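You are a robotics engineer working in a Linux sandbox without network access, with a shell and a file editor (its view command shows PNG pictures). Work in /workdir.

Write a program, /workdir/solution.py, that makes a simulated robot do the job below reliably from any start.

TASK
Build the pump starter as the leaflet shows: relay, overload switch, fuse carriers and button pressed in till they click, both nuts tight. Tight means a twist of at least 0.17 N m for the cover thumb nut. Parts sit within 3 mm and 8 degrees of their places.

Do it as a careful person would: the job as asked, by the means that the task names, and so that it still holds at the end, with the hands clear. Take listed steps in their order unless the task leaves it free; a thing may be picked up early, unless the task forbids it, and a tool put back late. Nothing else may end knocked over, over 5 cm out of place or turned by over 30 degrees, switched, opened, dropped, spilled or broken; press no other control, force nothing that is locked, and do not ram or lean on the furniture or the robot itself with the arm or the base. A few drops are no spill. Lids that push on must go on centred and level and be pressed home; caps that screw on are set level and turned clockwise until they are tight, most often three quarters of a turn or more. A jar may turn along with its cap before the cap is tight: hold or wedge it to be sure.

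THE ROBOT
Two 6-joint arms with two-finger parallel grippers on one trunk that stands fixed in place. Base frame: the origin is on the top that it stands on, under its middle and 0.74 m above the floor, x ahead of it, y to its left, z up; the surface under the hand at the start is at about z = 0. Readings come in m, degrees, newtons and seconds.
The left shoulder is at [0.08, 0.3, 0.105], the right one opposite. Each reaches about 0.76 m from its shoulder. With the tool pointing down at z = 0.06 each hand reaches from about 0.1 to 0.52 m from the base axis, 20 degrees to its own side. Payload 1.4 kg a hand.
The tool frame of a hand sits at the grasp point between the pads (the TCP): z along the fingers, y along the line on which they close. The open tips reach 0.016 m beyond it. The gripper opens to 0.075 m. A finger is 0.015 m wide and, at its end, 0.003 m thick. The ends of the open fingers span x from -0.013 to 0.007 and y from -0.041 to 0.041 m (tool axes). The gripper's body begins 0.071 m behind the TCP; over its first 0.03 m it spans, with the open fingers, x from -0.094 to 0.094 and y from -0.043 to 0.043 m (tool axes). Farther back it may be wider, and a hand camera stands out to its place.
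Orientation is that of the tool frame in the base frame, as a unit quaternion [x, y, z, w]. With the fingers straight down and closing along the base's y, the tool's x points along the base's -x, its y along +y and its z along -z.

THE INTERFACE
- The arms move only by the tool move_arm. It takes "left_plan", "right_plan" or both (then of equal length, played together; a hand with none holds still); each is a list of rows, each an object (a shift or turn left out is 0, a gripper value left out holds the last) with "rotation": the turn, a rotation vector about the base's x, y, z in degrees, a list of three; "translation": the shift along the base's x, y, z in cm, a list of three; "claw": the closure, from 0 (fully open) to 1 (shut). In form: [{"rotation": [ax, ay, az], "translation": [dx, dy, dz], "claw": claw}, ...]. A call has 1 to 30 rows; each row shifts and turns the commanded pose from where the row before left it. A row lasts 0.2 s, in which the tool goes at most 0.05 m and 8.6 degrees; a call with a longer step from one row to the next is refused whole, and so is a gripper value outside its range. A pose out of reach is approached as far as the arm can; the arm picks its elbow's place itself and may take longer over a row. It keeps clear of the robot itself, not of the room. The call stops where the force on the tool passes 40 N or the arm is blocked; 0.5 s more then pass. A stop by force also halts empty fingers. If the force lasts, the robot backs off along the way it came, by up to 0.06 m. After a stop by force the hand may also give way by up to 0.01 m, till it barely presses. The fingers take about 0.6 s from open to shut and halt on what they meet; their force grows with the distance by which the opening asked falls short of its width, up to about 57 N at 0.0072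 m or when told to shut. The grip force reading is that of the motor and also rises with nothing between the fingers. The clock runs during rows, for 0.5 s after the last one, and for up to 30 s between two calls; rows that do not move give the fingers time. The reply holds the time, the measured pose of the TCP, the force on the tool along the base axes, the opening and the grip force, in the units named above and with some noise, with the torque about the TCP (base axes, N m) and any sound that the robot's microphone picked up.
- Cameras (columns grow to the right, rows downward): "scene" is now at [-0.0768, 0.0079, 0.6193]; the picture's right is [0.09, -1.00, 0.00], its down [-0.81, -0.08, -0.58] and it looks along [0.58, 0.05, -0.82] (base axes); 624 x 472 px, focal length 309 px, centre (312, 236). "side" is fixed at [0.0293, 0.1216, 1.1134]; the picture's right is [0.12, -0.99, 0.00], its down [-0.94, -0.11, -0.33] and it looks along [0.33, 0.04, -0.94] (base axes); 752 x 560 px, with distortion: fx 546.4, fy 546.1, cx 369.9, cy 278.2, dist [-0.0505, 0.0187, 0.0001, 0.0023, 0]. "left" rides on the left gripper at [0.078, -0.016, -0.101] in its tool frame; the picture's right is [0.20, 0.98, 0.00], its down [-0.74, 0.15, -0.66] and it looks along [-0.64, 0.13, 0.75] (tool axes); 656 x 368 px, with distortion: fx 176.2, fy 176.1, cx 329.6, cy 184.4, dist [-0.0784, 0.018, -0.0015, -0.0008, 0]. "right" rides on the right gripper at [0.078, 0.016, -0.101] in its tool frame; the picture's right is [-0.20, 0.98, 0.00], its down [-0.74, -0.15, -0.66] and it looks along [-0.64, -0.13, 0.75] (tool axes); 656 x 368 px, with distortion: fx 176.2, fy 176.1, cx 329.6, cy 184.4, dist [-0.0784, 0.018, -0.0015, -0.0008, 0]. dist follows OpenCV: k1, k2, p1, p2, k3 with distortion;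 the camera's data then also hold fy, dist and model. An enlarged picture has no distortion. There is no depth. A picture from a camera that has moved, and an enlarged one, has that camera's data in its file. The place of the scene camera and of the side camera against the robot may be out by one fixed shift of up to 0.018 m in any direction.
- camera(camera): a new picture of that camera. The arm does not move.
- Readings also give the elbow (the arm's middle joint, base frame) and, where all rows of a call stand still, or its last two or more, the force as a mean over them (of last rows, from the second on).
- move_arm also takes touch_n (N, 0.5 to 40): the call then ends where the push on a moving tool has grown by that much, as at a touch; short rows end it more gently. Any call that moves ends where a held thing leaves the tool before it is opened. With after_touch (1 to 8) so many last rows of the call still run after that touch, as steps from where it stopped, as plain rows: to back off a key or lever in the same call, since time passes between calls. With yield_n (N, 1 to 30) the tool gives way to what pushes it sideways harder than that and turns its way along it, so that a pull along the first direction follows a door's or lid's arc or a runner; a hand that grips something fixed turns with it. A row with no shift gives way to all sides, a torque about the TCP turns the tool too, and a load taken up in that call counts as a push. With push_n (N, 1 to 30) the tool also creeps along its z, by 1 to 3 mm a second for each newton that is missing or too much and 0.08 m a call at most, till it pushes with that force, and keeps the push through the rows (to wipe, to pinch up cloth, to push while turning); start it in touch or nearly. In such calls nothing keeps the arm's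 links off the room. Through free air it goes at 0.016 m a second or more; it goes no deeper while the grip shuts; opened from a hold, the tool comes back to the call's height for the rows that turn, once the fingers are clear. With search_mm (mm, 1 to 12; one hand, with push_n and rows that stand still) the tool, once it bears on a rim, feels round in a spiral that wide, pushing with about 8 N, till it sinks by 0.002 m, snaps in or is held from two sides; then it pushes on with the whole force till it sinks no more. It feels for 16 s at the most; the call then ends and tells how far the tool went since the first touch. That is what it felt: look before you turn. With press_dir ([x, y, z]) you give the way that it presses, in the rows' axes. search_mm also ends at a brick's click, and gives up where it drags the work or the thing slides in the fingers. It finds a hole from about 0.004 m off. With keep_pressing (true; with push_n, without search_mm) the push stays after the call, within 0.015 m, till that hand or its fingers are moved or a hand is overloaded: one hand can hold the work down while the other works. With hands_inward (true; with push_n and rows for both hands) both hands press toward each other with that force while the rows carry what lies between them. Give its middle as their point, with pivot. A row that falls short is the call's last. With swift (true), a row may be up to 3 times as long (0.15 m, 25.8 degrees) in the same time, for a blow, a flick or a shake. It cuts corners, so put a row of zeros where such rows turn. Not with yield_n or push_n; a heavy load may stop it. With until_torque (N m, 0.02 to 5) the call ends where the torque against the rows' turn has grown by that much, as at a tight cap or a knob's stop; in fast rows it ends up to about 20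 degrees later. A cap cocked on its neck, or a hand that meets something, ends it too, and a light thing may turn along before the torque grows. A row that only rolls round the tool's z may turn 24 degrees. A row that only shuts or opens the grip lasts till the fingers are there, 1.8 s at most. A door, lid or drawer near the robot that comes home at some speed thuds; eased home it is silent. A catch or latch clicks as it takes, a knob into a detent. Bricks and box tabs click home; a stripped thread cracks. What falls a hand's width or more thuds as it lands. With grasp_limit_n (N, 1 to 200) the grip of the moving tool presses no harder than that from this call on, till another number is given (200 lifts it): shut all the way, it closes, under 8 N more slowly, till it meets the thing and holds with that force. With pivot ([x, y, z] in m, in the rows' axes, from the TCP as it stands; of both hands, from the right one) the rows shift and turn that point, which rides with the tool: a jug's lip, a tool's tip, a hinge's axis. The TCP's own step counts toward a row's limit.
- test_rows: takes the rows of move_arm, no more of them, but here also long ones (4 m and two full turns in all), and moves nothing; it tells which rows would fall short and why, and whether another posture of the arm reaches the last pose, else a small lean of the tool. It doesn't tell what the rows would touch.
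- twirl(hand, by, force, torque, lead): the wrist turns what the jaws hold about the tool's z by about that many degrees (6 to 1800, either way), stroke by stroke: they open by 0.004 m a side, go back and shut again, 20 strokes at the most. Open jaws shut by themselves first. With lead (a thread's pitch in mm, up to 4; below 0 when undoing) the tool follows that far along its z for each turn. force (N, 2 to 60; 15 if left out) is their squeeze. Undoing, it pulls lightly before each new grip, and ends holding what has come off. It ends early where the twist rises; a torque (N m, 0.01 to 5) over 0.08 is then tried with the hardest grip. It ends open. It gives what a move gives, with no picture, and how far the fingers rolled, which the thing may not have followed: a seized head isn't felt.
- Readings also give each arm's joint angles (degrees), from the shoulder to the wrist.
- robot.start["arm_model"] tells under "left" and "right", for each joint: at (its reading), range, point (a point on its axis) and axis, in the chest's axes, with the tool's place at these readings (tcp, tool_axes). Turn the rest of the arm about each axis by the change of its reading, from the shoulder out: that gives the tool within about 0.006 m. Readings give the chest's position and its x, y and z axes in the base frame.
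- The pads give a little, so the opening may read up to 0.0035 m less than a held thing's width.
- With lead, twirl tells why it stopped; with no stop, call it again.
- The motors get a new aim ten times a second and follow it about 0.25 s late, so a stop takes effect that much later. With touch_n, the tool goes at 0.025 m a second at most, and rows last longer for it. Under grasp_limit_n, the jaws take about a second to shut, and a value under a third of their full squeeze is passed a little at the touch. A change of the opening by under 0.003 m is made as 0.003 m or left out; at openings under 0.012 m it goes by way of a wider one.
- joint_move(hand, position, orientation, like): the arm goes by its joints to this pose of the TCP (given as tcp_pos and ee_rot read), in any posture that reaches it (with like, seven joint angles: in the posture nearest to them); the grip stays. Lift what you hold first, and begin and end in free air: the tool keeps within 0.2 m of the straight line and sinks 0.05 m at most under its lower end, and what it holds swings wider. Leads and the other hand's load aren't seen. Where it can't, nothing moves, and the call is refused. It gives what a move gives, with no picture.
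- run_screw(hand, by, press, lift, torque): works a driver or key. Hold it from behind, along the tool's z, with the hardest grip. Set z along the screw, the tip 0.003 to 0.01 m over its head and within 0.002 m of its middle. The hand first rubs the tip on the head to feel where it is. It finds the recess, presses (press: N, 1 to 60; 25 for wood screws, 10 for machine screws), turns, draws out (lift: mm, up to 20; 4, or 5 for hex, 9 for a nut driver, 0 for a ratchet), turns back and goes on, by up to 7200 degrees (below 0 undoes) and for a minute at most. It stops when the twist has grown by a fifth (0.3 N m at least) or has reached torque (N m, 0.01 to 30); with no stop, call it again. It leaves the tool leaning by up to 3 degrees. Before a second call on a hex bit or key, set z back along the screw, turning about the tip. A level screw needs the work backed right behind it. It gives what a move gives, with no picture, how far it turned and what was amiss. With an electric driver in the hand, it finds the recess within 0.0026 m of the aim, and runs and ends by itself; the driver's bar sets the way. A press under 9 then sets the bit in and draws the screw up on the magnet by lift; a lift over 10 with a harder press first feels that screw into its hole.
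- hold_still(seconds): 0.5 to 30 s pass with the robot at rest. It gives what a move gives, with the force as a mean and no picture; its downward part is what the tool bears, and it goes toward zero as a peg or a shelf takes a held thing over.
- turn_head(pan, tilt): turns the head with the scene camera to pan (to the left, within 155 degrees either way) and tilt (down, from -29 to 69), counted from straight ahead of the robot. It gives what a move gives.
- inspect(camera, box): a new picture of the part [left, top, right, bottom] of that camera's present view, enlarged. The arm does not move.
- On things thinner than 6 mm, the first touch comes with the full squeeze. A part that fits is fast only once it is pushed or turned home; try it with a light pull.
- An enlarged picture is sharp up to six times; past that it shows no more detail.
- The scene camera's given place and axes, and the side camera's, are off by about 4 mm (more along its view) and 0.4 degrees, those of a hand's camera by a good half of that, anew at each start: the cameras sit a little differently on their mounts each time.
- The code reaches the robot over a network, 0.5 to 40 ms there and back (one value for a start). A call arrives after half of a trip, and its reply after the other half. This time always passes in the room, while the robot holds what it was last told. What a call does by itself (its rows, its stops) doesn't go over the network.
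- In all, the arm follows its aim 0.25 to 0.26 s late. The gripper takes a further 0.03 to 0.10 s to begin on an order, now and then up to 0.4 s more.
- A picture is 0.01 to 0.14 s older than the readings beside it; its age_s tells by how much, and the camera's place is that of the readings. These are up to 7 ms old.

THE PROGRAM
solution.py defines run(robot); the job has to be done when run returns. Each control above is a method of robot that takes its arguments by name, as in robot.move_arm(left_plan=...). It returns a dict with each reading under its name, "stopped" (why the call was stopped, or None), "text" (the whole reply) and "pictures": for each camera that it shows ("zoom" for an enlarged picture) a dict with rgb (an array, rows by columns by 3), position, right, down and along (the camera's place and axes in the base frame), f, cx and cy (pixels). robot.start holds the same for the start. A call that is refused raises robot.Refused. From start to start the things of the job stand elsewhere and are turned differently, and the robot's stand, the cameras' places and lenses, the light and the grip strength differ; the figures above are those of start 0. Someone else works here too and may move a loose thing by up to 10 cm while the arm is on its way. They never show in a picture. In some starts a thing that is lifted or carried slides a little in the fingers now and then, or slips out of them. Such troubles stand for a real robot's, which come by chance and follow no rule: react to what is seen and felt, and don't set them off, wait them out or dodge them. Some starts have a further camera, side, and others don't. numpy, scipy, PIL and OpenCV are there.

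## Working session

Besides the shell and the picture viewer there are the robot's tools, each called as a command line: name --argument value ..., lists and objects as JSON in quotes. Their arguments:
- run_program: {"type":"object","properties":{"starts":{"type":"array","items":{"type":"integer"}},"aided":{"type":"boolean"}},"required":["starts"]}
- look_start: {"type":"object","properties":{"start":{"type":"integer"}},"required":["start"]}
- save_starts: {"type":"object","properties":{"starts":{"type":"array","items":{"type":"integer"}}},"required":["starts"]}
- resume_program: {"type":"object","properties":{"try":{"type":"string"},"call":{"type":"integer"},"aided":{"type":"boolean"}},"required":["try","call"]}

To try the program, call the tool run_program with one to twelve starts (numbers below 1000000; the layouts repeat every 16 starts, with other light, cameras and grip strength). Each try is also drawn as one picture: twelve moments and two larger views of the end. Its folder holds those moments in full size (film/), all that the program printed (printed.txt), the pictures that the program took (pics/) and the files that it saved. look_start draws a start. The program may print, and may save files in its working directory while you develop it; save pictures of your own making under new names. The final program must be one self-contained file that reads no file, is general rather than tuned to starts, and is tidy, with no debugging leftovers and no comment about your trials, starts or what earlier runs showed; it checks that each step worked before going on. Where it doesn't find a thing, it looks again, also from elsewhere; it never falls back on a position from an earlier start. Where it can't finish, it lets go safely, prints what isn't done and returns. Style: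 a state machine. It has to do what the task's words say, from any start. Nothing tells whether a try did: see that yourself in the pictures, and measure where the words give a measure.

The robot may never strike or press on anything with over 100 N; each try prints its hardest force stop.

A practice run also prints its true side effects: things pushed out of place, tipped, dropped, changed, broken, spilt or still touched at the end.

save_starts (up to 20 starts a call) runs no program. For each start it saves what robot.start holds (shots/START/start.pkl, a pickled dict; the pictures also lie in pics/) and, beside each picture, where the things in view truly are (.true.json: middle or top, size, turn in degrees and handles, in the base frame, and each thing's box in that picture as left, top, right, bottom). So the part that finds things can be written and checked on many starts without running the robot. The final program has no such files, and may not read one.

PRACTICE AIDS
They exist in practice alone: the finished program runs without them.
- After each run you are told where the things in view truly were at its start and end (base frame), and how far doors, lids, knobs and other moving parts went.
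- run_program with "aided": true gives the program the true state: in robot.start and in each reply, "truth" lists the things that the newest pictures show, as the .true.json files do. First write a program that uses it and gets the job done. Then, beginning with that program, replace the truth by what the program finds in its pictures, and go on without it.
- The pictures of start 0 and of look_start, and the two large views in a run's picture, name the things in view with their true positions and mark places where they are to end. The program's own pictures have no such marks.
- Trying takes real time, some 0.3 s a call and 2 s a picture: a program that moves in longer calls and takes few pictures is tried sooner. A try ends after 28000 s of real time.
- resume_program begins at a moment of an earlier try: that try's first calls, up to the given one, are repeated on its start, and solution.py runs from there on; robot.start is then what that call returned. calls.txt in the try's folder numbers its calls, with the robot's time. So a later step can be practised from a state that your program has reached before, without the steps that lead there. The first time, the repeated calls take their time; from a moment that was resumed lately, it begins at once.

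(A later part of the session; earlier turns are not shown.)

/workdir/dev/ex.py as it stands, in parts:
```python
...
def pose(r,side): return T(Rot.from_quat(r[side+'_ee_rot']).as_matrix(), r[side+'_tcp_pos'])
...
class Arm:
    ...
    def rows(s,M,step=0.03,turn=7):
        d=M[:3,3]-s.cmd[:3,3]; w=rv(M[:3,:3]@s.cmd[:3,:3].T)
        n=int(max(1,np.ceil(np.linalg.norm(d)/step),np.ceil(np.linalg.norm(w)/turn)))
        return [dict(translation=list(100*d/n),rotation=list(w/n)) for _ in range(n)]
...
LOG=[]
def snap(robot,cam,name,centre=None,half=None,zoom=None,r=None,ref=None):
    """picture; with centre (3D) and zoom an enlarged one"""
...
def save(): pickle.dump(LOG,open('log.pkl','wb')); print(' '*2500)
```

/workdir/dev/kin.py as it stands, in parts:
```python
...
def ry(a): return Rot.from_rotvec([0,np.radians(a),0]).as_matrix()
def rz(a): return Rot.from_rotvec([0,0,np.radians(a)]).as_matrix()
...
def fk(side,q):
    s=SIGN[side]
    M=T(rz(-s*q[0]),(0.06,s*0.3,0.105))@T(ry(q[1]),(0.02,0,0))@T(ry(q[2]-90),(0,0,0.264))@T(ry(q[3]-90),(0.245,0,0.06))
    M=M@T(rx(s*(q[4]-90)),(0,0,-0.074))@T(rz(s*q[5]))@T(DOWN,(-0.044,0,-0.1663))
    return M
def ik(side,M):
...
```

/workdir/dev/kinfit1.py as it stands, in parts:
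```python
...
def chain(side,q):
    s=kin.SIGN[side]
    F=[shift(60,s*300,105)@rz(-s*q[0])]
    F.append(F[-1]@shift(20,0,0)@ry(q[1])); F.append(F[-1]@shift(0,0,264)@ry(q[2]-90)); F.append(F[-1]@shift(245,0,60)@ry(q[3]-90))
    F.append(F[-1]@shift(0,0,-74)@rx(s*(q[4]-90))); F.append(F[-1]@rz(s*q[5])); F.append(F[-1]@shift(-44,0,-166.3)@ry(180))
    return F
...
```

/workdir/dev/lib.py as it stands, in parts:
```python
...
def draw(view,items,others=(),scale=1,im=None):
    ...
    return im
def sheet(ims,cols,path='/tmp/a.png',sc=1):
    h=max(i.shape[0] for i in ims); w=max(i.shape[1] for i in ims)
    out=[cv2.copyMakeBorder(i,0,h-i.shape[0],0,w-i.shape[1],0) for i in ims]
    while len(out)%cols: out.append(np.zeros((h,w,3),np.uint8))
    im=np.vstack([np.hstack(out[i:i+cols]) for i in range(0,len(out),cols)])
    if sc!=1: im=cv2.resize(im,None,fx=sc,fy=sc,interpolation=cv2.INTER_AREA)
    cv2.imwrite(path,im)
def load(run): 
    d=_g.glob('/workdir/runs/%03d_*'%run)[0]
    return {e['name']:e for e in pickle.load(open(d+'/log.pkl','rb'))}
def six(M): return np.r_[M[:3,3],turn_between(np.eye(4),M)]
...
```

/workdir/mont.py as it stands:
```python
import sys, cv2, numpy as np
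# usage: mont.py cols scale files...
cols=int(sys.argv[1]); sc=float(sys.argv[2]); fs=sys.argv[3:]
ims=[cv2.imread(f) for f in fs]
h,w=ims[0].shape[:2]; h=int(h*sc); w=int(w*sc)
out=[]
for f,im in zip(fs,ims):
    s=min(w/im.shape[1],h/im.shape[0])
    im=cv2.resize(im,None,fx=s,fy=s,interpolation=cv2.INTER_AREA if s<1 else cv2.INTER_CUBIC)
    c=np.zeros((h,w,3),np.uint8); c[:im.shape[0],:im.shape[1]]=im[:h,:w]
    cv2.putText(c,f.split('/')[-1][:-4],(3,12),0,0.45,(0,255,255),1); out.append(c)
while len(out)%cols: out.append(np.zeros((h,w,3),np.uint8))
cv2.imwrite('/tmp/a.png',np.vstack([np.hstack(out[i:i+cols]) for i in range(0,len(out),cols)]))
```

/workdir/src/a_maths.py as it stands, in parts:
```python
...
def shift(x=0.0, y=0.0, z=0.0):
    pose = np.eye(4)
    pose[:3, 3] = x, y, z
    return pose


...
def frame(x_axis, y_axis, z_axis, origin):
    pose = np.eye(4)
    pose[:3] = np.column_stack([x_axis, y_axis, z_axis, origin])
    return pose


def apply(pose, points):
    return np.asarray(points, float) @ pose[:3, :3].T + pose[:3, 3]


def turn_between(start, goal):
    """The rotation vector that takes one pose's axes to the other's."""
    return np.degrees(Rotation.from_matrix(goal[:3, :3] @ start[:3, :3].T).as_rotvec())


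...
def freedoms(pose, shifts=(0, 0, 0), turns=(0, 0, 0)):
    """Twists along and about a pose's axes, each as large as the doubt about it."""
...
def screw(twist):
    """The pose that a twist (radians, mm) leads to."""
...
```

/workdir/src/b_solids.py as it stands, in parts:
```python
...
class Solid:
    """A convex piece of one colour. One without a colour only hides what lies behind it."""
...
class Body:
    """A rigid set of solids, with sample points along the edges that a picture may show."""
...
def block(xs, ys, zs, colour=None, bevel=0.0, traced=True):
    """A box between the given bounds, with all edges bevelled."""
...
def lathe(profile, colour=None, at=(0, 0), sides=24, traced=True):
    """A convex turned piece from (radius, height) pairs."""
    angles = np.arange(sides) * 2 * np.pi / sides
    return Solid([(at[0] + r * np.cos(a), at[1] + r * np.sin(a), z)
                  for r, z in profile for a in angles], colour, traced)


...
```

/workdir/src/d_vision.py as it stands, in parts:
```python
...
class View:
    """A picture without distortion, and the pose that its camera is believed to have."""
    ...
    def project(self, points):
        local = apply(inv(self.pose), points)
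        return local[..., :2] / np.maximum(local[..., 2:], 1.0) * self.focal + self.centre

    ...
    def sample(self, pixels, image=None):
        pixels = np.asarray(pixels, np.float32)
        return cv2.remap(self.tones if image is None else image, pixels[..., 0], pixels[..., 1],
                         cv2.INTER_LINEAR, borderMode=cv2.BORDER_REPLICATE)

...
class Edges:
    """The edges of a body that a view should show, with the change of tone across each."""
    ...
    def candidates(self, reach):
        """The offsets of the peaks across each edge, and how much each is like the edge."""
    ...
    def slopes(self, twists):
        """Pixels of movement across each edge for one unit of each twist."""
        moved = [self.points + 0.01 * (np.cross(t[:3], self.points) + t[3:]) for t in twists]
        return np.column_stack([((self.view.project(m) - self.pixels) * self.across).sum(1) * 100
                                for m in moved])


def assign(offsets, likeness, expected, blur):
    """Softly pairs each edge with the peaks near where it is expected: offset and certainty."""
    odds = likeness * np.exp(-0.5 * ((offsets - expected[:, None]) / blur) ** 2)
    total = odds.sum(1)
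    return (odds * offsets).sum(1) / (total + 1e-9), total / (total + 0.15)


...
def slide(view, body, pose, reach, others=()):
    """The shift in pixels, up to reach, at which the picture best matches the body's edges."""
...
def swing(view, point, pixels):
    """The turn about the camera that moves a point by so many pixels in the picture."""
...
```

run_program --starts '[14]'

```text
start 14: the program ran to its end; ended at 63 s after 102 calls; force stops 0; side effects: none; picture: runs/007_start14/film.png
truly, at the start (base frame, m): run capacitor middle [0.466, 0.261, 0.031], turned 163.0 degrees; terminal block middle [0.108, 0.074, 0.011], turned -57.0 degrees; cable grommet middle [0.314, 0.184, 0.011], turned 38.0 degrees; cable grommet middle [0.367, 0.431, 0.011], turned 54.0 degrees; starter cover middle [0.304, -0.196, 0.032], turned -20.0 degrees; start relay middle [0.234, -0.07, 0.011], turned 87.0 degrees; overload switch middle [0.538, 0.267, 0.009], turned -33.0 degrees; fuse carrier middle [0.183, 0.276, 0.007], turned 59.0 degrees; fuse carrier middle [0.451, 0.048, 0.007], turned 167.0 degrees; cover thumb nut middle [0.268, -0.333, 0.009], turned -10.0 degrees; cover thumb nut middle [0.116, -0.003, 0.009], turned -17.0 degrees; stop button middle [0.169, 0.023, 0.008], turned 113.0 degrees; leaflet middle [0.629, -0.01, 0.133], turned -91.0 degrees
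truly, at the end (base frame, m): run capacitor middle [0.466, 0.261, 0.031], turned 163.0 degrees; terminal block middle [0.108, 0.074, 0.011], turned -57.0 degrees; cable grommet middle [0.314, 0.184, 0.011], turned 38.0 degrees; cable grommet middle [0.367, 0.431, 0.011], turned 54.0 degrees; starter cover middle [0.304, -0.196, 0.032], turned -20.0 degrees; start relay middle [0.234, -0.07, 0.011], turned 87.0 degrees; overload switch middle [0.538, 0.267, 0.009], turned -33.0 degrees; fuse carrier middle [0.183, 0.276, 0.007], turned 59.0 degrees; fuse carrier middle [0.451, 0.048, 0.007], turned 167.0 degrees; cover thumb nut middle [0.268, -0.333, 0.009], turned -10.0 degrees; cover thumb nut middle [0.116, -0.003, 0.009], turned -17.0 degrees; stop button middle [0.169, 0.023, 0.008], turned 113.0 degrees; leaflet middle [0.629, -0.01, 0.133], turned -91.0 degrees
```

```bash
cd /workdir; D=$(ls -d runs/* | tail -1); cat $D/printed.txt | cut -c1-100 | head -5; cd dev; cat > play.py <<'EOF'
from lib import *
import kin
L=load(7); B=shift(326.8,48.7,4.3)@rz(-90.4); p=None
for k in range(36):
    e=L[f's{k}']; v=View(e['pic']); r=e['r']
    if p is None:
        dd,s=slide(v,HOUSING,B,40); p=swing(v,B[:3,3],dd)@B; p=fit([v],HOUSING,p,freedoms(v.pose,(5,5,5),(3,3,3))+freedoms(p,(8,8,8),(2,2,2)),reaches=(16,10,6,3)).pose
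    f=fit([v],HOUSING,p,freedoms(p,(3,3,3),(2,2,2)),reaches=(6,3,2)); p=f.pose
    rd=np.array(r['left_tcp_pos'])*1000; tr=apply(B@inv(p),rd); cm=e['cmd'][:3,3]*1000
    if k==0: o=(cm.copy(),tr-rd)
    print('%.2f'%f.score,'cmd',(cm-o[0]).round(1),'read-cmd',(rd-cm).round(1),'true-read',(tr-rd-o[1]).round(1),turn_between(p,B).round(1))
EOF
python3 play.py | sed 's/  */ /g'; cd ..; python3 mont.py 3 1 $D/side*0.png $D/side*0z.png $D/front0.png $D/front1z.png $D/back0.png  $D/back1z.png 2>&1 | tail -1; ls $D/*.png | grep -v '/s[0-9]' | xargs -n1 basename | tr '\n' ' '
```

```text
side [ 25.6118   5.6002 139.3716 -78.8643  47.1601  59.3846]
front [ 35.2793  -3.4511 148.3481 -75.862   56.1024 -35.3157]
back [ 27.6533  20.0235 140.0924 -93.2771  49.0321 148.2897]
side2 [  37.0587   13.814   149.587   -93.9554   57.7663 -126.0682]
                                                                                                    
0.77 cmd [0. 0. 0.] read-cmd [1.4 0.5 0.8] true-read [0. 0. 0.] [-0.1 -4.1 -1.8]
0.76 cmd [0. 1. 0.] read-cmd [ 0.2 -0.8 -0.1] true-read [-0.4 1.3 -1.1] [ 0. -3.9 -1.7]
0.76 cmd [0. 2. 0.] read-cmd [-0.7 -0.6 -1.4] true-read [-0.5 1.1 -1. ] [ 0. -4. -1.8]
0.76 cmd [0. 1. 0.] read-cmd [-0.9 0.2 -1.4] true-read [-0.3 1.2 -0.9] [ 0. -4. -1.7]
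0.76 cmd [0. 0. 0.] read-cmd [-1.2 0.9 -1.5] true-read [ 0. 1.7 -0.8] [ 0. -4. -1.7]
0.75 cmd [ 0. -1. 0.] read-cmd [-0.9 1.4 -1.1] true-read [ 0.2 1.9 -0.7] [-0. -4. -1.6]
0.76 cmd [ 0. -2. 0.] read-cmd [-0.8 1.6 -0.6] true-read [ 0.6 2.2 -0.9] [-0. -3.9 -1.6]
0.77 cmd [ 0. -3. 0.] read-cmd [-0.2 1.8 0. ] true-read [ 0.4 1.7 -0.7] [ 0. -4. -1.6]
0.76 cmd [ 0. -4. 0.] read-cmd [0. 1.6 0.8] true-read [ 0.6 1.7 -0.7] [-0. -4. -1.6]
0.76 cmd [ 0. -5. 0.] read-cmd [0.1 0.9 0.5] true-read [ 0.5 1.9 -0.6] [-0. -4. -1.5]
0.76 cmd [ 0. -4. 0.] read-cmd [0.2 0. 0.6] true-read [ 0.3 1.7 -0.7] [-0. -4. -1.6]
0.76 cmd [ 0. -3. 0.] read-cmd [ 0.8 -0.4 0.5] true-read [ 0.1 1.3 -0.8] [-0.1 -4. -1.6]
0.76 cmd [ 0. -2. 0.] read-cmd [ 1.1 -0.4 -0.4] true-read [-0.2 0.4 0.4] [ 0.1 -4.1 -1.9]
0.76 cmd [ 0. -1. 0.] read-cmd [ 0.6 -1. -1.4] true-read [-0.4 0.6 -0.9] [ 0.1 -4. -1.8]
0.76 cmd [0. 0. 0.] read-cmd [ 0.7 -1.1 -1.6] true-read [-0.6 0.5 -0.9] [ 0. -4. -1.8]
0.76 cmd [0. 1. 0.] read-cmd [-0.1 -1.2 -1.1] true-read [-0.6 0.4 -1. ] [ 0.1 -4. -1.8]
0.76 cmd [1. 1. 0.] read-cmd [-0.7 -0.4 -1.5] true-read [-0.8 0.6 -0.6] [ 0. -4.1 -1.8]
0.76 cmd [2. 1. 0.] read-cmd [-0.9 -1.1 -0.6] true-read [-0.8 0.9 -0.8] [ 0.1 -4. -1.8]
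0.76 cmd [3. 1. 0.] read-cmd [-1.1 -0.8 0.1] true-read [-0.7 1. -0.7] [-0. -4. -1.8]
0.75 cmd [4. 1. 0.] read-cmd [-0.4 -0.2 0.6] true-read [-0.7 0.8 -0.6] [-0. -4. -1.9]
0.76 cmd [3. 1. 0.] read-cmd [ 0.4 -0.6 1. ] true-read [-0.4 1. -0.7] [-0. -3.9 -1.8]
0.75 cmd [2. 1. 0.] read-cmd [ 0.8 -0.5 0.3] true-read [-0.1 1.5 -0.6] [-0. -4. -1.8]
0.76 cmd [1. 1. 0.] read-cmd [ 0.5 -0.8 -0.1] true-read [ 0.4 2.1 -0.8] [ 0. -4. -1.7]
0.76 cmd [0. 1. 0.] read-cmd [ 1.2 -0.3 -1. ] true-read [ 0.6 1.9 -0.8] [ 0.1 -4. -1.7]
0.76 cmd [-1. 1. 0.] read-cmd [ 1.2 -0.2 -1.5] true-read [ 0.5 2.2 -0.8] [ 0.1 -4. -1.6]
0.76 cmd [-2. 1. 0.] read-cmd [ 1.7 0.8 -1.6] true-read [ 0.8 1.8 -0.7] [ 0. -4. -1.6]
0.76 cmd [-2. 1. -1.] read-cmd [ 1. 1. -1.5] true-read [ 0.7 2. -1. ] [ 0.1 -4. -1.6]
0.76 cmd [-2. 1. -2.] read-cmd [ 0.3 0.6 -0.7] true-read [ 1.2 2.5 -0.8] [ 0.1 -4. -1.6]
0.76 cmd [-2. 1. -3.] read-cmd [ 1. 0.7 -0.2] true-read [ 0.7 2. -0.7] [ 0.1 -4. -1.6]
0.74 cmd [-2. 1. -4.] read-cmd [ 0.4 1.2 -1.3] true-read [ 0.5 2.1 -0.8] [ 0.1 -4.1 -1.6]
0.75 cmd [-2. 1. -5.] read-cmd [ 0.9 0.5 -1. ] true-read [ 0.7 2.1 -0.6] [ 0.1 -4. -1.6]
0.75 cmd [-2. 1. -4.] read-cmd [ 0.6 0.7 -1.9] true-read [ 0.7 2.1 -0.7] [ 0. -4.1 -1.6]
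0.75 cmd [-2. 1. -3.] read-cmd [ 0.5 0.8 -2.3] true-read [ 0.6 1.9 -0.9] [ 0. -4.1 -1.6]
0.75 cmd [-2. 1. -2.] read-cmd [ 0.4 0.8 -2.6] true-read [ 0.5 1.9 -0.8] [ 0.1 -4. -1.6]
0.76 cmd [-2. 1. -1.] read-cmd [ 0.2 0.9 -3.2] true-read [ 0.5 1.9 -0.9] [ 0.1 -4.1 -1.6]
0.76 cmd [-2. 1. 0.] read-cmd [ 0.9 0.7 -2.2] true-read [ 0.3 1.8 -0.7] [ 0. -4.1 -1.6]
AttributeError: 'NoneType' object has no attribute 'shape'
film.png front0.png front0z.png front1.png front1z.png ref.png side0.png side0z.png side1.png side1z.png 
```

```bash
cd /workdir/dev; cat > grip0.py <<'EOF'
from lib import *
import kin
from kinfit1 import chain
L=load(7); ims=[]
# rectify the pictures on the tool's planes, with a mm grid
for n,ax in (('side0',0),('side1z',0),('front0',1),('front1',1)):
    e=L[n]; v=View(e['pic']); q=np.delete(e['r']['left_joint angles'],2)+[0.8,-0.9,-1.1,-2.1,2.1,-1.0]
    Tt=shift(0,0,4)@chain('left',q)[-1]; s=3.4
    zz,aa=np.meshgrid(np.arange(-190,30,1/s),np.arange(-110,110,1/s) if ax==0 else np.arange(-80,80,1/s))
    P=np.zeros(zz.shape+(3,)); P[...,2]=zz; P[...,ax]=aa
    if ax==0: P[...,1]=-37.5*(n=='side0')*0
    im=v.sample(v.project(apply(Tt,P)),np.ascontiguousarray(v.rgb[...,::-1])); im=(255*np.clip(im/170.,0,1)**.7).astype(np.uint8)
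    for z in range(-180,30,20):
        u=int((z+190)*s); im[::4,u]=(0,255,255); cv2.putText(im,str(z),(u-12,12),0,.4,(0,0,255))
    for a in range(-100,101,20):
        w=int((a-aa[0,0])*s)
        if 0<w<im.shape[0]: im[w,::4]=(0,255,255); cv2.putText(im,str(a),(2,w),0,.4,(0,0,255))
    ims.append(im); print(n,apply(inv(Tt),v.pose[:3,3]))
cv2.imwrite('/tmp/a.png',np.vstack([np.hstack(ims[:2]),np.hstack(ims[2:])]))
EOF
python3 grip0.py
```

```text
side0 [ -37.71 -555.81  -22.04]
side1z [ -36.33 -558.02  -26.41]
front0 [-554.69   26.54  -23.15]
front1 [-554.59   26.28  -23.76]
```

View /tmp/a.png

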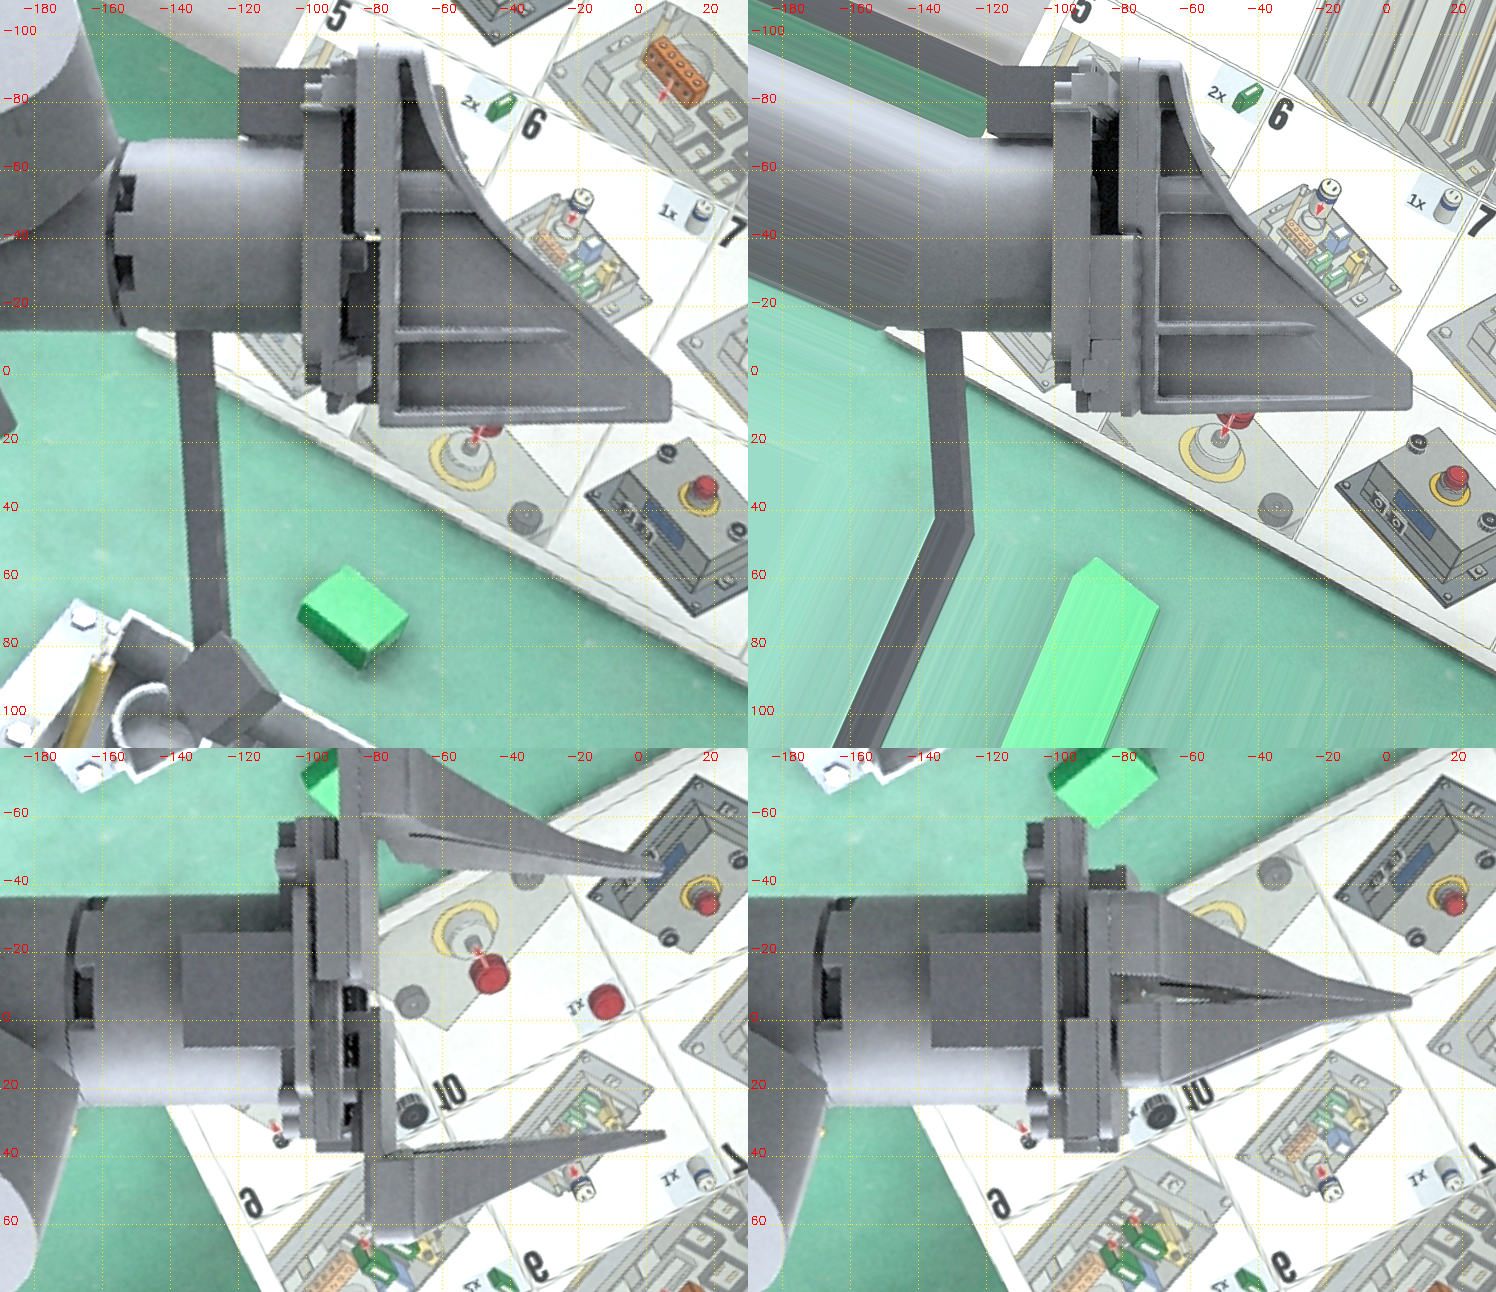

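```bash
cd /workdir/dev; cat > fingfit.py <<'EOF'
from lib import *
FING=(52,52,56)
def build(p,gap=75.1):
    g=type('o',(),p); S=[]
    for s in(-1,1):
        def lev(z,x0,x1,y0,y1): return [(x,s*(gap/2+y),z) for x in(x0,x1) for y in(y0,y1)]
        a=lev(g.z0,g.xb0,g.xf,g.yi0,g.yo0); b=lev(-8,g.xb1,g.xf,g.yi1,g.yo1); c=lev(-35,g.xb2,g.xf,g.yi2,g.yo2); d=lev(-55,-94,g.xf,g.yi3,g.yo3)
        S+=[Solid(a+b,FING),Solid(b+c,FING),Solid(c+d)]
    S.append(block((-94,8),(-65,65),(-100,-55)))
    return Body(S,1.0)
P0=dict(z0=16,xb0=-4.5,xf=7,yi0=0,yo0=1.8,xb1=-23,yi1=1.5,yo1=6,xb2=-50,yi2=3.7,yo2=18,yi3=5.5,yo3=27)
def toolpose(r,side):
    M=np.eye(4); M[:3,:3]=Rotation.from_quat(r[side+'_ee_rot']).as_matrix(); M[:3,3]=np.array(r[side+'_tcp_pos'])*1000; return M
if __name__=='__main__':
  items=[]
  for st in range(16):
    s=pickle.load(open(f'/workdir/shots/{st}/start.pkl','rb'))
    for side in('left','right'):
        v=View(s['pictures'][side]); items.append([v,toolpose(s,side),[]])
  for z0 in (16,8):
    P=dict(P0,z0=z0); b=build(P); D=[]
    for it in items:
        f=fit([it[0]],b,it[1],freedoms(it[1],(3,3,3),(.1,.1,.1)),reaches=(8,4,2)); D.append(np.r_[six(inv(it[1])@f.pose)[:3],f.score])
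    D=np.array(D); print(z0,D[0::2].mean(0),D[1::2].mean(0),D.std(0))
  ims=[]
  for st in (14,30):
    L={e['name']:e for e in pickle.load(open(f'/workdir/runs/006_start{st}/log.pkl','rb'))}
    for side in('left','right'):
      for j in (0,1,2):
        e=L[f'{side}_fz{j}']; v=View(e['pic']); Tt=toolpose(e['r'],side); b=build(P0,e['r'][side+'_finger_gap']*1000)
        f=fit([v],b,Tt,freedoms(Tt,(3,3,3),(.1,.1,.1)),reaches=(20,8,3)); print(st,side,e['r'][side+'_finger_gap'],six(inv(Tt)@f.pose),'%.2f'%f.score)
        if j==1 or (j==0 and st==14): ims.append(draw(v,[(b,f.pose)]))
  sheet(ims,3,sc=0.9)
EOF
python3 fingfit.py
```

```text
16 [-1.22  1.05  1.97  0.81] [-2.12  0.15  1.95  0.69] [2.05 1.67 1.82 0.09]
8 [-2.37  1.19  5.64  0.77] [-3.19  0.02  5.66  0.66] [2.01 1.7  2.06 0.07]
14 left 0.0751 [-2.77  1.34  5.99 -0.03  0.16  0.07] 0.49
14 left 0.0489 [-3.55  1.16  7.37  0.17  0.07 -0.06] 0.39
14 left 0.023 [ 0.66 -0.38  0.84 -0.43  0.13  0.32] 0.52
14 right 0.0751 [-0.7   2.74  1.44 -0.02  0.27 -0.02] 0.51
14 right 0.0489 [-2.1   2.61  2.87  0.01  0.15 -0.06] 0.47
14 right 0.023 [ 1.67  3.79 -3.54  0.41  0.16 -0.5 ] 0.58
30 left 0.075 [-0.25 -0.89  4.48 -0.04  0.1   0.04] 0.43
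30 left 0.049 [ 0.92 -1.99  3.03 -0.12  0.05  0.02] 0.38
30 left 0.023 [-0.33 -1.89  3.54  0.21  0.03  0.04] 0.39
30 right 0.075 [-3.89  1.62 -1.19 -0.03  0.28  0.01] 0.47
30 right 0.049 [-3.63  1.69 -1.75 -0.01  0.19 -0.03] 0.42
30 right 0.023 [-2.67  2.25 -2.18  0.34  0.14 -0.37] 0.50
```

View /tmp/a.png

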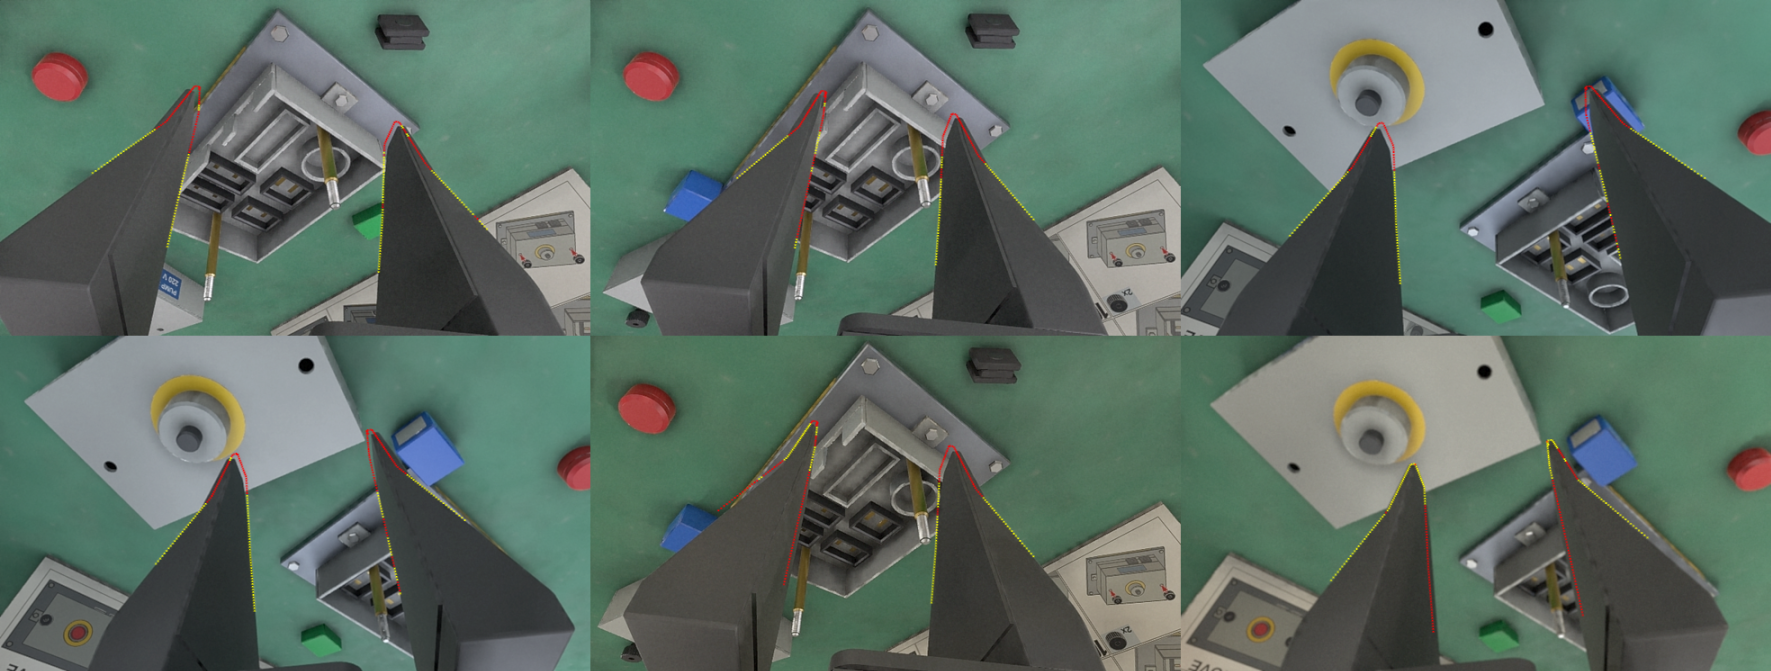

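```bash
cd /workdir/dev; cat >> lib.py <<'EOF'
def bundle2(build,P,groups,twist,fixed=(),rounds=(5,3,3),damp=1.0):
    """groups: list of dict(pose=,shots=[(view,arg,others)]); poses have a prior about their first value"""
    P=dict(P); K=[k for k in P if k not in fixed]
    for g in groups:
        if 'tw' not in g: g['tw']=np.array(twist(g['pose'])); g['x']=np.zeros(len(g['tw'])); g['now']=g['pose']
    n=len(groups[0]['tw'])
    for reach in rounds:
        cache={}; rows=[];O=[];Lk=[]
        for j,g in enumerate(groups):
            p=g['now']
            for v,arg,oth in g['shots']:
                if arg not in cache:
                    b=build(P,arg); dP=[]
                    for k in K:
                        q=dict(P); q[k]+=0.01; d=(build(q,arg).points-b.points)/0.01
                        dP.append(d[b.ends[:,0]]*(1-b.share)+d[b.ends[:,1]]*b.share)
                    cache[arg]=b,dP
                b,dP=cache[arg]; e=Edges(v,b,p,oth)
                if not len(e): continue
                o,l=e.candidates(reach); J=np.zeros((len(e),len(K)+n*len(groups)))
                for i,d in enumerate(dP): J[:,i]=((v.project(e.points+0.01*d[e.index]@p[:3,:3].T)-e.pixels)*e.across).sum(1)*100
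                J[:,len(K)+n*j:len(K)+n*j+n]=e.slopes(g['tw']); rows.append(J);O.append(o);Lk.append(l)
        J=np.vstack(rows);O=np.vstack(O);Lk=np.vstack(Lk); x=np.zeros(J.shape[1]); x0=np.r_[np.zeros(len(K)),np.concatenate([g['x'] for g in groups])]
        pr=np.r_[np.full(len(K),damp),np.ones(len(x)-len(K))]
        for blur in np.geomspace(0.6*reach,0.9,8):
            t,c=assign(O,Lk,J@x,blur); w=c/(2*blur**2); H=J.T@(w[:,None]*J)+np.diag(pr); x=np.linalg.solve(H,J.T@(w*t)-x0)
        for i,k in enumerate(K): P[k]+=x[i]
        for j,g in enumerate(groups): g['x']=g['x']+x[len(K)+n*j:len(K)+n*j+n]; g['now']=screw(g['x']@g['tw'])@g['pose']
    sd=np.sqrt(np.diag(np.linalg.inv(H)))
    print('score %.2f'%c.mean(),' '.join('%s=%.2f%s'%(k,P[k],'?' if sd[i]>.3 else '') for i,k in enumerate(K)))
    return P
EOF
cat > fingfit2.py <<'EOF'
from lib import *
from fingfit import toolpose,FING
def build(p,gap=75.1):
    g=type('o',(),p); S=[]
    for s in(-1,1):
        def lev(z,x0,x1,y0,y1,yb): return [(x,s*(gap/2+y),z) for x,y in((x0,y0),(x1,y0),(x1,y1),(x0,y0+yb))]
        a=lev(g.z0,g.xb0,g.xf,g.yi0,g.yo0,1.2); b=lev(g.z1,g.xb1,g.xf,g.yi1,g.yo1,2); c=lev(-28,g.xb2,g.xf,g.yi2,g.yo2,3); d=lev(-55,-94,g.xf,5.5,27,20)
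        S+=[Solid(a+b,FING),Solid(b+c,FING),Solid(c+d)]
    S.append(block((-94,8),(-65,65),(-100,-55)))
    return Body(S,1.0)
P0=dict(z0=15,xb0=-4,xf=7,yi0=0,yo0=1.8,z1=-7,xb1=-22,yi1=1.4,yo1=5.5,xb2=-42,yi2=3,yo2=14)
G=[]
for st in (14,30):
    L={e['name']:e for e in pickle.load(open(f'/workdir/runs/006_start{st}/log.pkl','rb'))}
    for side in('left','right'):
        sh=[]
        for j in (0,1,2):
            e=L[f'{side}_fz{j}']; v=View(e['pic']); v.pose=inv(toolpose(e['r'],side))@v.pose; sh.append((v,round(e['r'][side+'_finger_gap']*1000,1),[]))
        G.append(dict(pose=np.eye(4),shots=sh))
for st in range(16):
    s=pickle.load(open(f'/workdir/shots/{st}/start.pkl','rb'))
    for side in('left','right'):
        v=View(s['pictures'][side]); v.pose=inv(toolpose(s,side))@v.pose; G.append(dict(pose=np.eye(4),shots=[(v,75.1,[])]))
tw=lambda p: freedoms(shift(78,0,-101),(1.5,1.5,1.5),(.15,.15,.15))
P=bundle2(build,P0,G,tw,rounds=(12,8,6,4,3,3))
D=np.array([six(g['now']) for g in G]); print(D[:4]); print(D[4::2].mean(0),D[5::2].mean(0),D.std(0))
sheet([draw(g['shots'][j][0],[(build(P,g['shots'][j][1]),g['now'])],scale=2)[60:500,300:1000] for g,j in ((G[0],0),(G[1],1),(G[2],2),(G[3],2))],2)
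EOF
python3 fingfit2.py
```

```text
score 0.81 z0=15.15 xb0=-5.82 xf=5.67 yi0=0.12 yo0=2.96 z1=-6.43 xb1=-23.08 yi1=0.10 yo1=6.43 xb2=-45.14? yi2=2.22 yo2=14.29
[[ 0.41  0.46  1.18  0.19  0.18 -0.24]
 [ 1.83  3.21 -3.15  0.04 -0.07  0.08]
 [ 2.91 -1.38 -0.24  0.01  0.22  0.09]
 [-3.41  1.5   0.13 -0.06  0.02 -0.07]]
[ 0.45  0.86  0.18  0.02  0.01 -0.03] [-0.44  0.27  0.08 -0.02 -0.   -0.01] [2.1  1.59 1.84 0.06 0.05 0.07]
```

View /tmp/a.png

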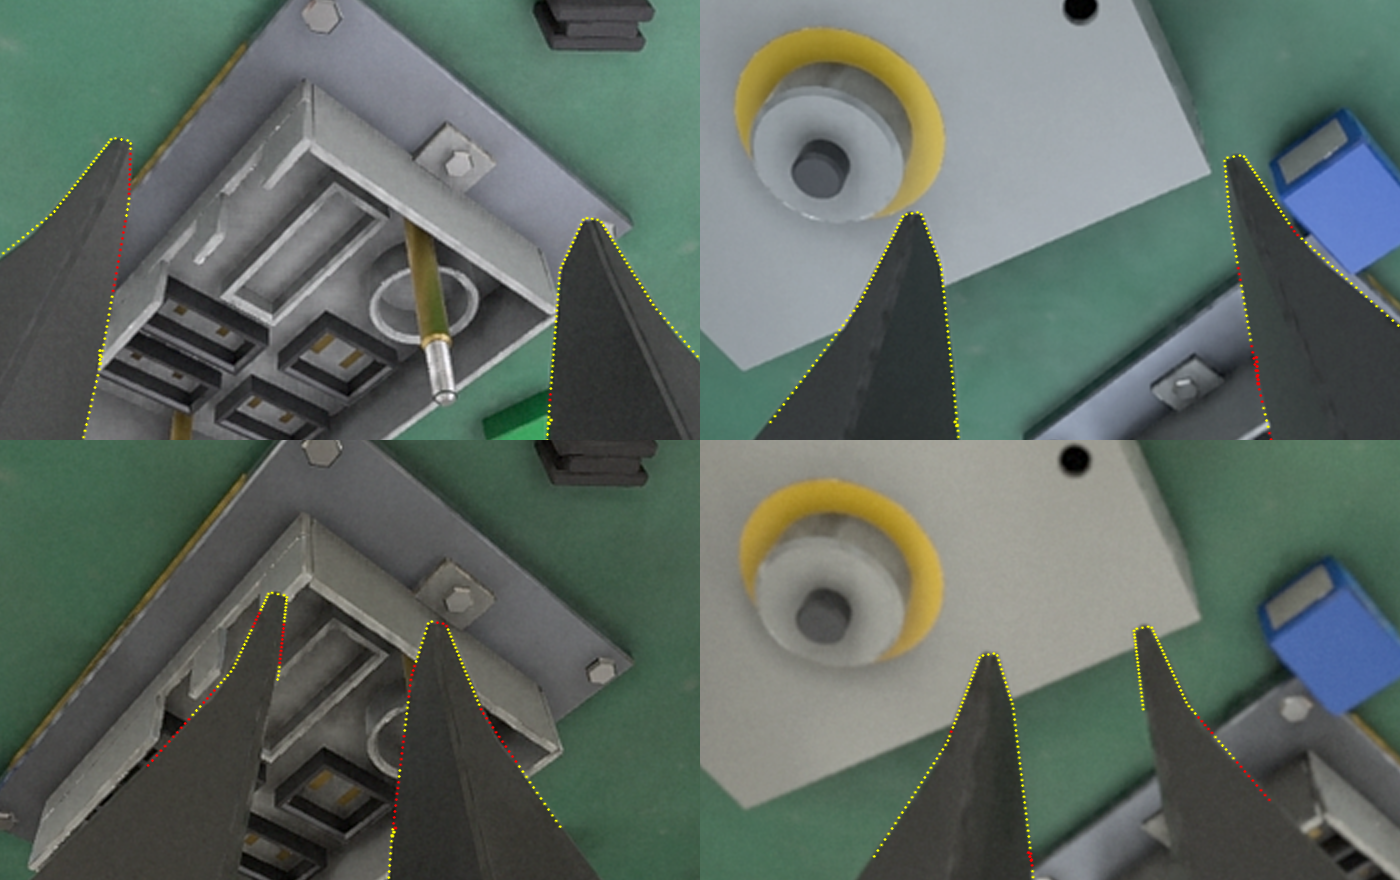

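```bash
cd /workdir/src; cat > e_kinematics.py <<'EOF'
# --------------------------------------------------------------------------------------------
# The robot's build
# --------------------------------------------------------------------------------------------

SIGN = {"left": 1, "right": -1}
LOWEST = np.array([-148.0, -88, 2, -88, 2, -118])
HIGHEST = np.array([173.0, 118, 175, 88, 178, 118])
UPPER_ARM, FOREARM, WRIST, HAND = 264.0, (245.0, 60.0), 74.0, (44.0, 166.3)
OPEN_GAP, TIP = 75.0, 15.2
DOWN = ry(180)


def shoulder(side):
    return np.array([60.0, 300.0 * SIGN[side], 105.0])


def hinge(axis, angles, origin=(0, 0, 0)):
    """Poses turned about a coordinate axis, one for each angle."""
    angles = np.radians(angles)
    poses = np.zeros(np.shape(angles) + (4, 4))
    a, b = (axis + 1) % 3, (axis + 2) % 3
    poses[..., axis, axis] = poses[..., 3, 3] = 1
    poses[..., a, a] = poses[..., b, b] = np.cos(angles)
    poses[..., b, a] = np.sin(angles)
    poses[..., a, b] = -np.sin(angles)
    poses[..., :3, 3] = origin
    return poses


def links(side, joints):
    """The poses of the six links and of the tool, for one or many sets of joint angles."""
    q, sign = np.moveaxis(np.asarray(joints, float), -1, 0), SIGN[side]
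    steps = (hinge(2, -sign * q[0], shoulder(side)), hinge(1, q[1], (20, 0, 0)),
             hinge(1, q[2] - 90, (0, 0, UPPER_ARM)), hinge(1, q[3] - 90, (FOREARM[0], 0, FOREARM[1])),
             hinge(0, sign * (q[4] - 90), (0, 0, -WRIST)), hinge(2, sign * q[5]),
             shift(-HAND[0], 0, -HAND[1]) @ DOWN)
    return list(itertools.accumulate(steps, np.matmul))


def joints_for(side, poses):
    """The joint angles for one or many tool poses; not a number where the arm is too short."""
    sign = SIGN[side]
    wrist = poses[..., :3, 3] - HAND[0] * poses[..., :3, 0] - HAND[1] * poses[..., :3, 2] - shoulder(side)
    yaw = np.degrees(np.arctan2(wrist[..., 1], wrist[..., 0]))
    local = hinge(2, -yaw) @ poses
    pitch = np.arctan2(-local[..., 0, 2], -local[..., 2, 2])
    lean = np.degrees(np.arcsin(np.clip(local[..., 1, 2], -1, 1)))
    rest = hinge(0, -lean) @ hinge(1, -np.degrees(pitch)) @ local @ DOWN
    roll = np.degrees(np.arctan2(rest[..., 1, 0], rest[..., 0, 0]))
    out = np.hypot(wrist[..., 0], wrist[..., 1]) + WRIST * np.sin(pitch) - 20
    up = wrist[..., 2] + WRIST * np.cos(pitch)
    length = np.hypot(*FOREARM)
    cosine = (out ** 2 + up ** 2 - UPPER_ARM ** 2 - length ** 2) / (2 * UPPER_ARM * length)
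    bend = np.arccos(np.where(np.abs(cosine) < 1, cosine, np.nan))
    lift = np.degrees(np.arctan2(out, up) - np.arctan2(length * np.sin(bend), UPPER_ARM + length * np.cos(bend)))
    elbow = np.degrees(bend + np.arctan2(FOREARM[1], FOREARM[0]))
    return np.stack([-sign * yaw, lift, elbow, np.degrees(pitch) + 180 - lift - elbow,
                     90 + sign * lean, sign * roll], -1)


def gravity_torques(side, chain):
    """About how hard the arm's own weight loads each joint, in N m."""
    weights = ((1, (0, 0, 132), 11.8), (2, (120, 0, 54), 8.3), (3, (0, 0, -50), 4.5),
               (4, (0, 0, -5), 3.4), (5, (0, 0, -65), 6.9))
    torques = np.zeros(chain[0].shape[:-2] + (6,))
    for joint, axis, sign in ((1, 1, 1), (2, 1, 1), (3, 1, 1), (4, 0, SIGN[side])):
        about = chain[joint][..., :3, axis] * sign
        for link, centre, weight in weights[joint - 1:]:
            lever = (chain[link] @ (*centre, 1) - chain[joint][..., 3]) / 1000
            torques[..., joint] += weight * (lever[..., 0] * about[..., 1] - lever[..., 1] * about[..., 0])
    return torques


def finger_body(sign):
    """One finger in the tool's frame, with its pad at y = 0."""
    def level(z, back, inner, outer, heel):
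        return [(x, sign * y, z) for x, y in ((back, inner), (5.7, inner), (5.7, outer), (back, inner + heel))]

    levels = [level(TIP, -5.8, 0.1, 2.95, 1.2), level(-6.4, -23.1, 0.1, 6.4, 2),
              level(-28, -45.1, 2.2, 14.3, 3), level(-42, -63, 3.5, 21, 12),
              level(-53, -94, 4.5, 28, 23), level(-76, -94, 4.5, 28, 23)]
    return Body([Solid(a + b, (52, 52, 56) if i < 2 else None)
                 for i, (a, b) in enumerate(zip(levels, levels[1:]))])


def palm_body(side):
    """The gripper's body and its camera, in the tool's frame."""
    y = -17 * SIGN[side]
    stalk = [(x, v + dy, z + dz) for x, v, z in ((-18, 0, -125), (85, y, -119))
             for dy in (-6, 6) for dz in (-6, 6)]
    cube = apply(shift(89, y, -114) @ rz(-11 * SIGN[side]) @ ry(-41),
                 list(itertools.product((-12, 12), repeat=3)))
    return Body([block((-94, 8), (-48, 48), (-95, -69)), block((-94, -70), (-17, 17), (-113, -95)),
                 lathe([(31, -200), (31, -95)], None, (-HAND[0], 0), 10), Solid(stalk), Solid(cube)])


FINGERS = {sign: finger_body(sign) for sign in (-1, 1)}
PALMS = {side: palm_body(side) for side in SIGN}
LIMBS = {1: Body([block((-38, 38), (-50, 50), (-35, 300))]),
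         2: Body([block((-38, 60), (-50, 50), (-38, 90)), block((60, 275), (-36, 36), (22, 92))]),
         3: Body([block((-38, 70), (-40, 40), (-108, 32))])}
STAND = Body([lathe([(50, 0), (50, 30), (26, 45)], sides=12), lathe([(26, 0), (26, 450)], sides=12)]
             + [solid for y in (-300, 300) for solid in (
                 block((22, 98), (y - 102, y + 102), (0, 22)), lathe([(50, 0), (50, 135)], None, (60, y), 12))])


def fingers_at(tool, gap):
    return [(body, tool @ shift(0, sign * gap / 2, 0)) for sign, body in FINGERS.items()]


EOF
cd ..; cat > solution.py <<'EOF'
import sys; sys.path.insert(0,'/workdir/dev')
from ex import *
def run(robot):
    L=Arm(robot,'left'); R=Arm(robot,'right'); plans={}
    for A,s in ((L,1),(R,-1)):
        q0=ik(A.side,A.cmd); q1=np.array([-95,0,90,72,90,0.]); qm=np.array([q0[0],0,90,72,90,0.]); rows=[]
        for q in [q0+(qm-q0)*t for t in np.linspace(0,1,8)[1:]]+[qm+(q1-qm)*t for t in np.linspace(0,1,22)[1:]]:
            m=fk(A.side,q); rows+=A.rows(m,0.05,8.6); A.cmd=m
        plans[A.side+'_plan']=rows
    r=robot.move_arm(**plans); 
    if r['stopped']: print(r['stopped'])
    p=snap(robot,'scene','raw',r=r)
    for j in range(4):
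        for i in range(5):
            box=[52+104*i-4,96+79*j-3,52+104*i+108,96+79*j+82]
            LOG.append(dict(name=f't{j}{i}',pic=robot.inspect(camera='scene',box=box)['pictures']['zoom']))
    pickle.dump(robot.start['truth'],open('truth.pkl','wb'))
    save()
EOF
```

```text
(no output)
```

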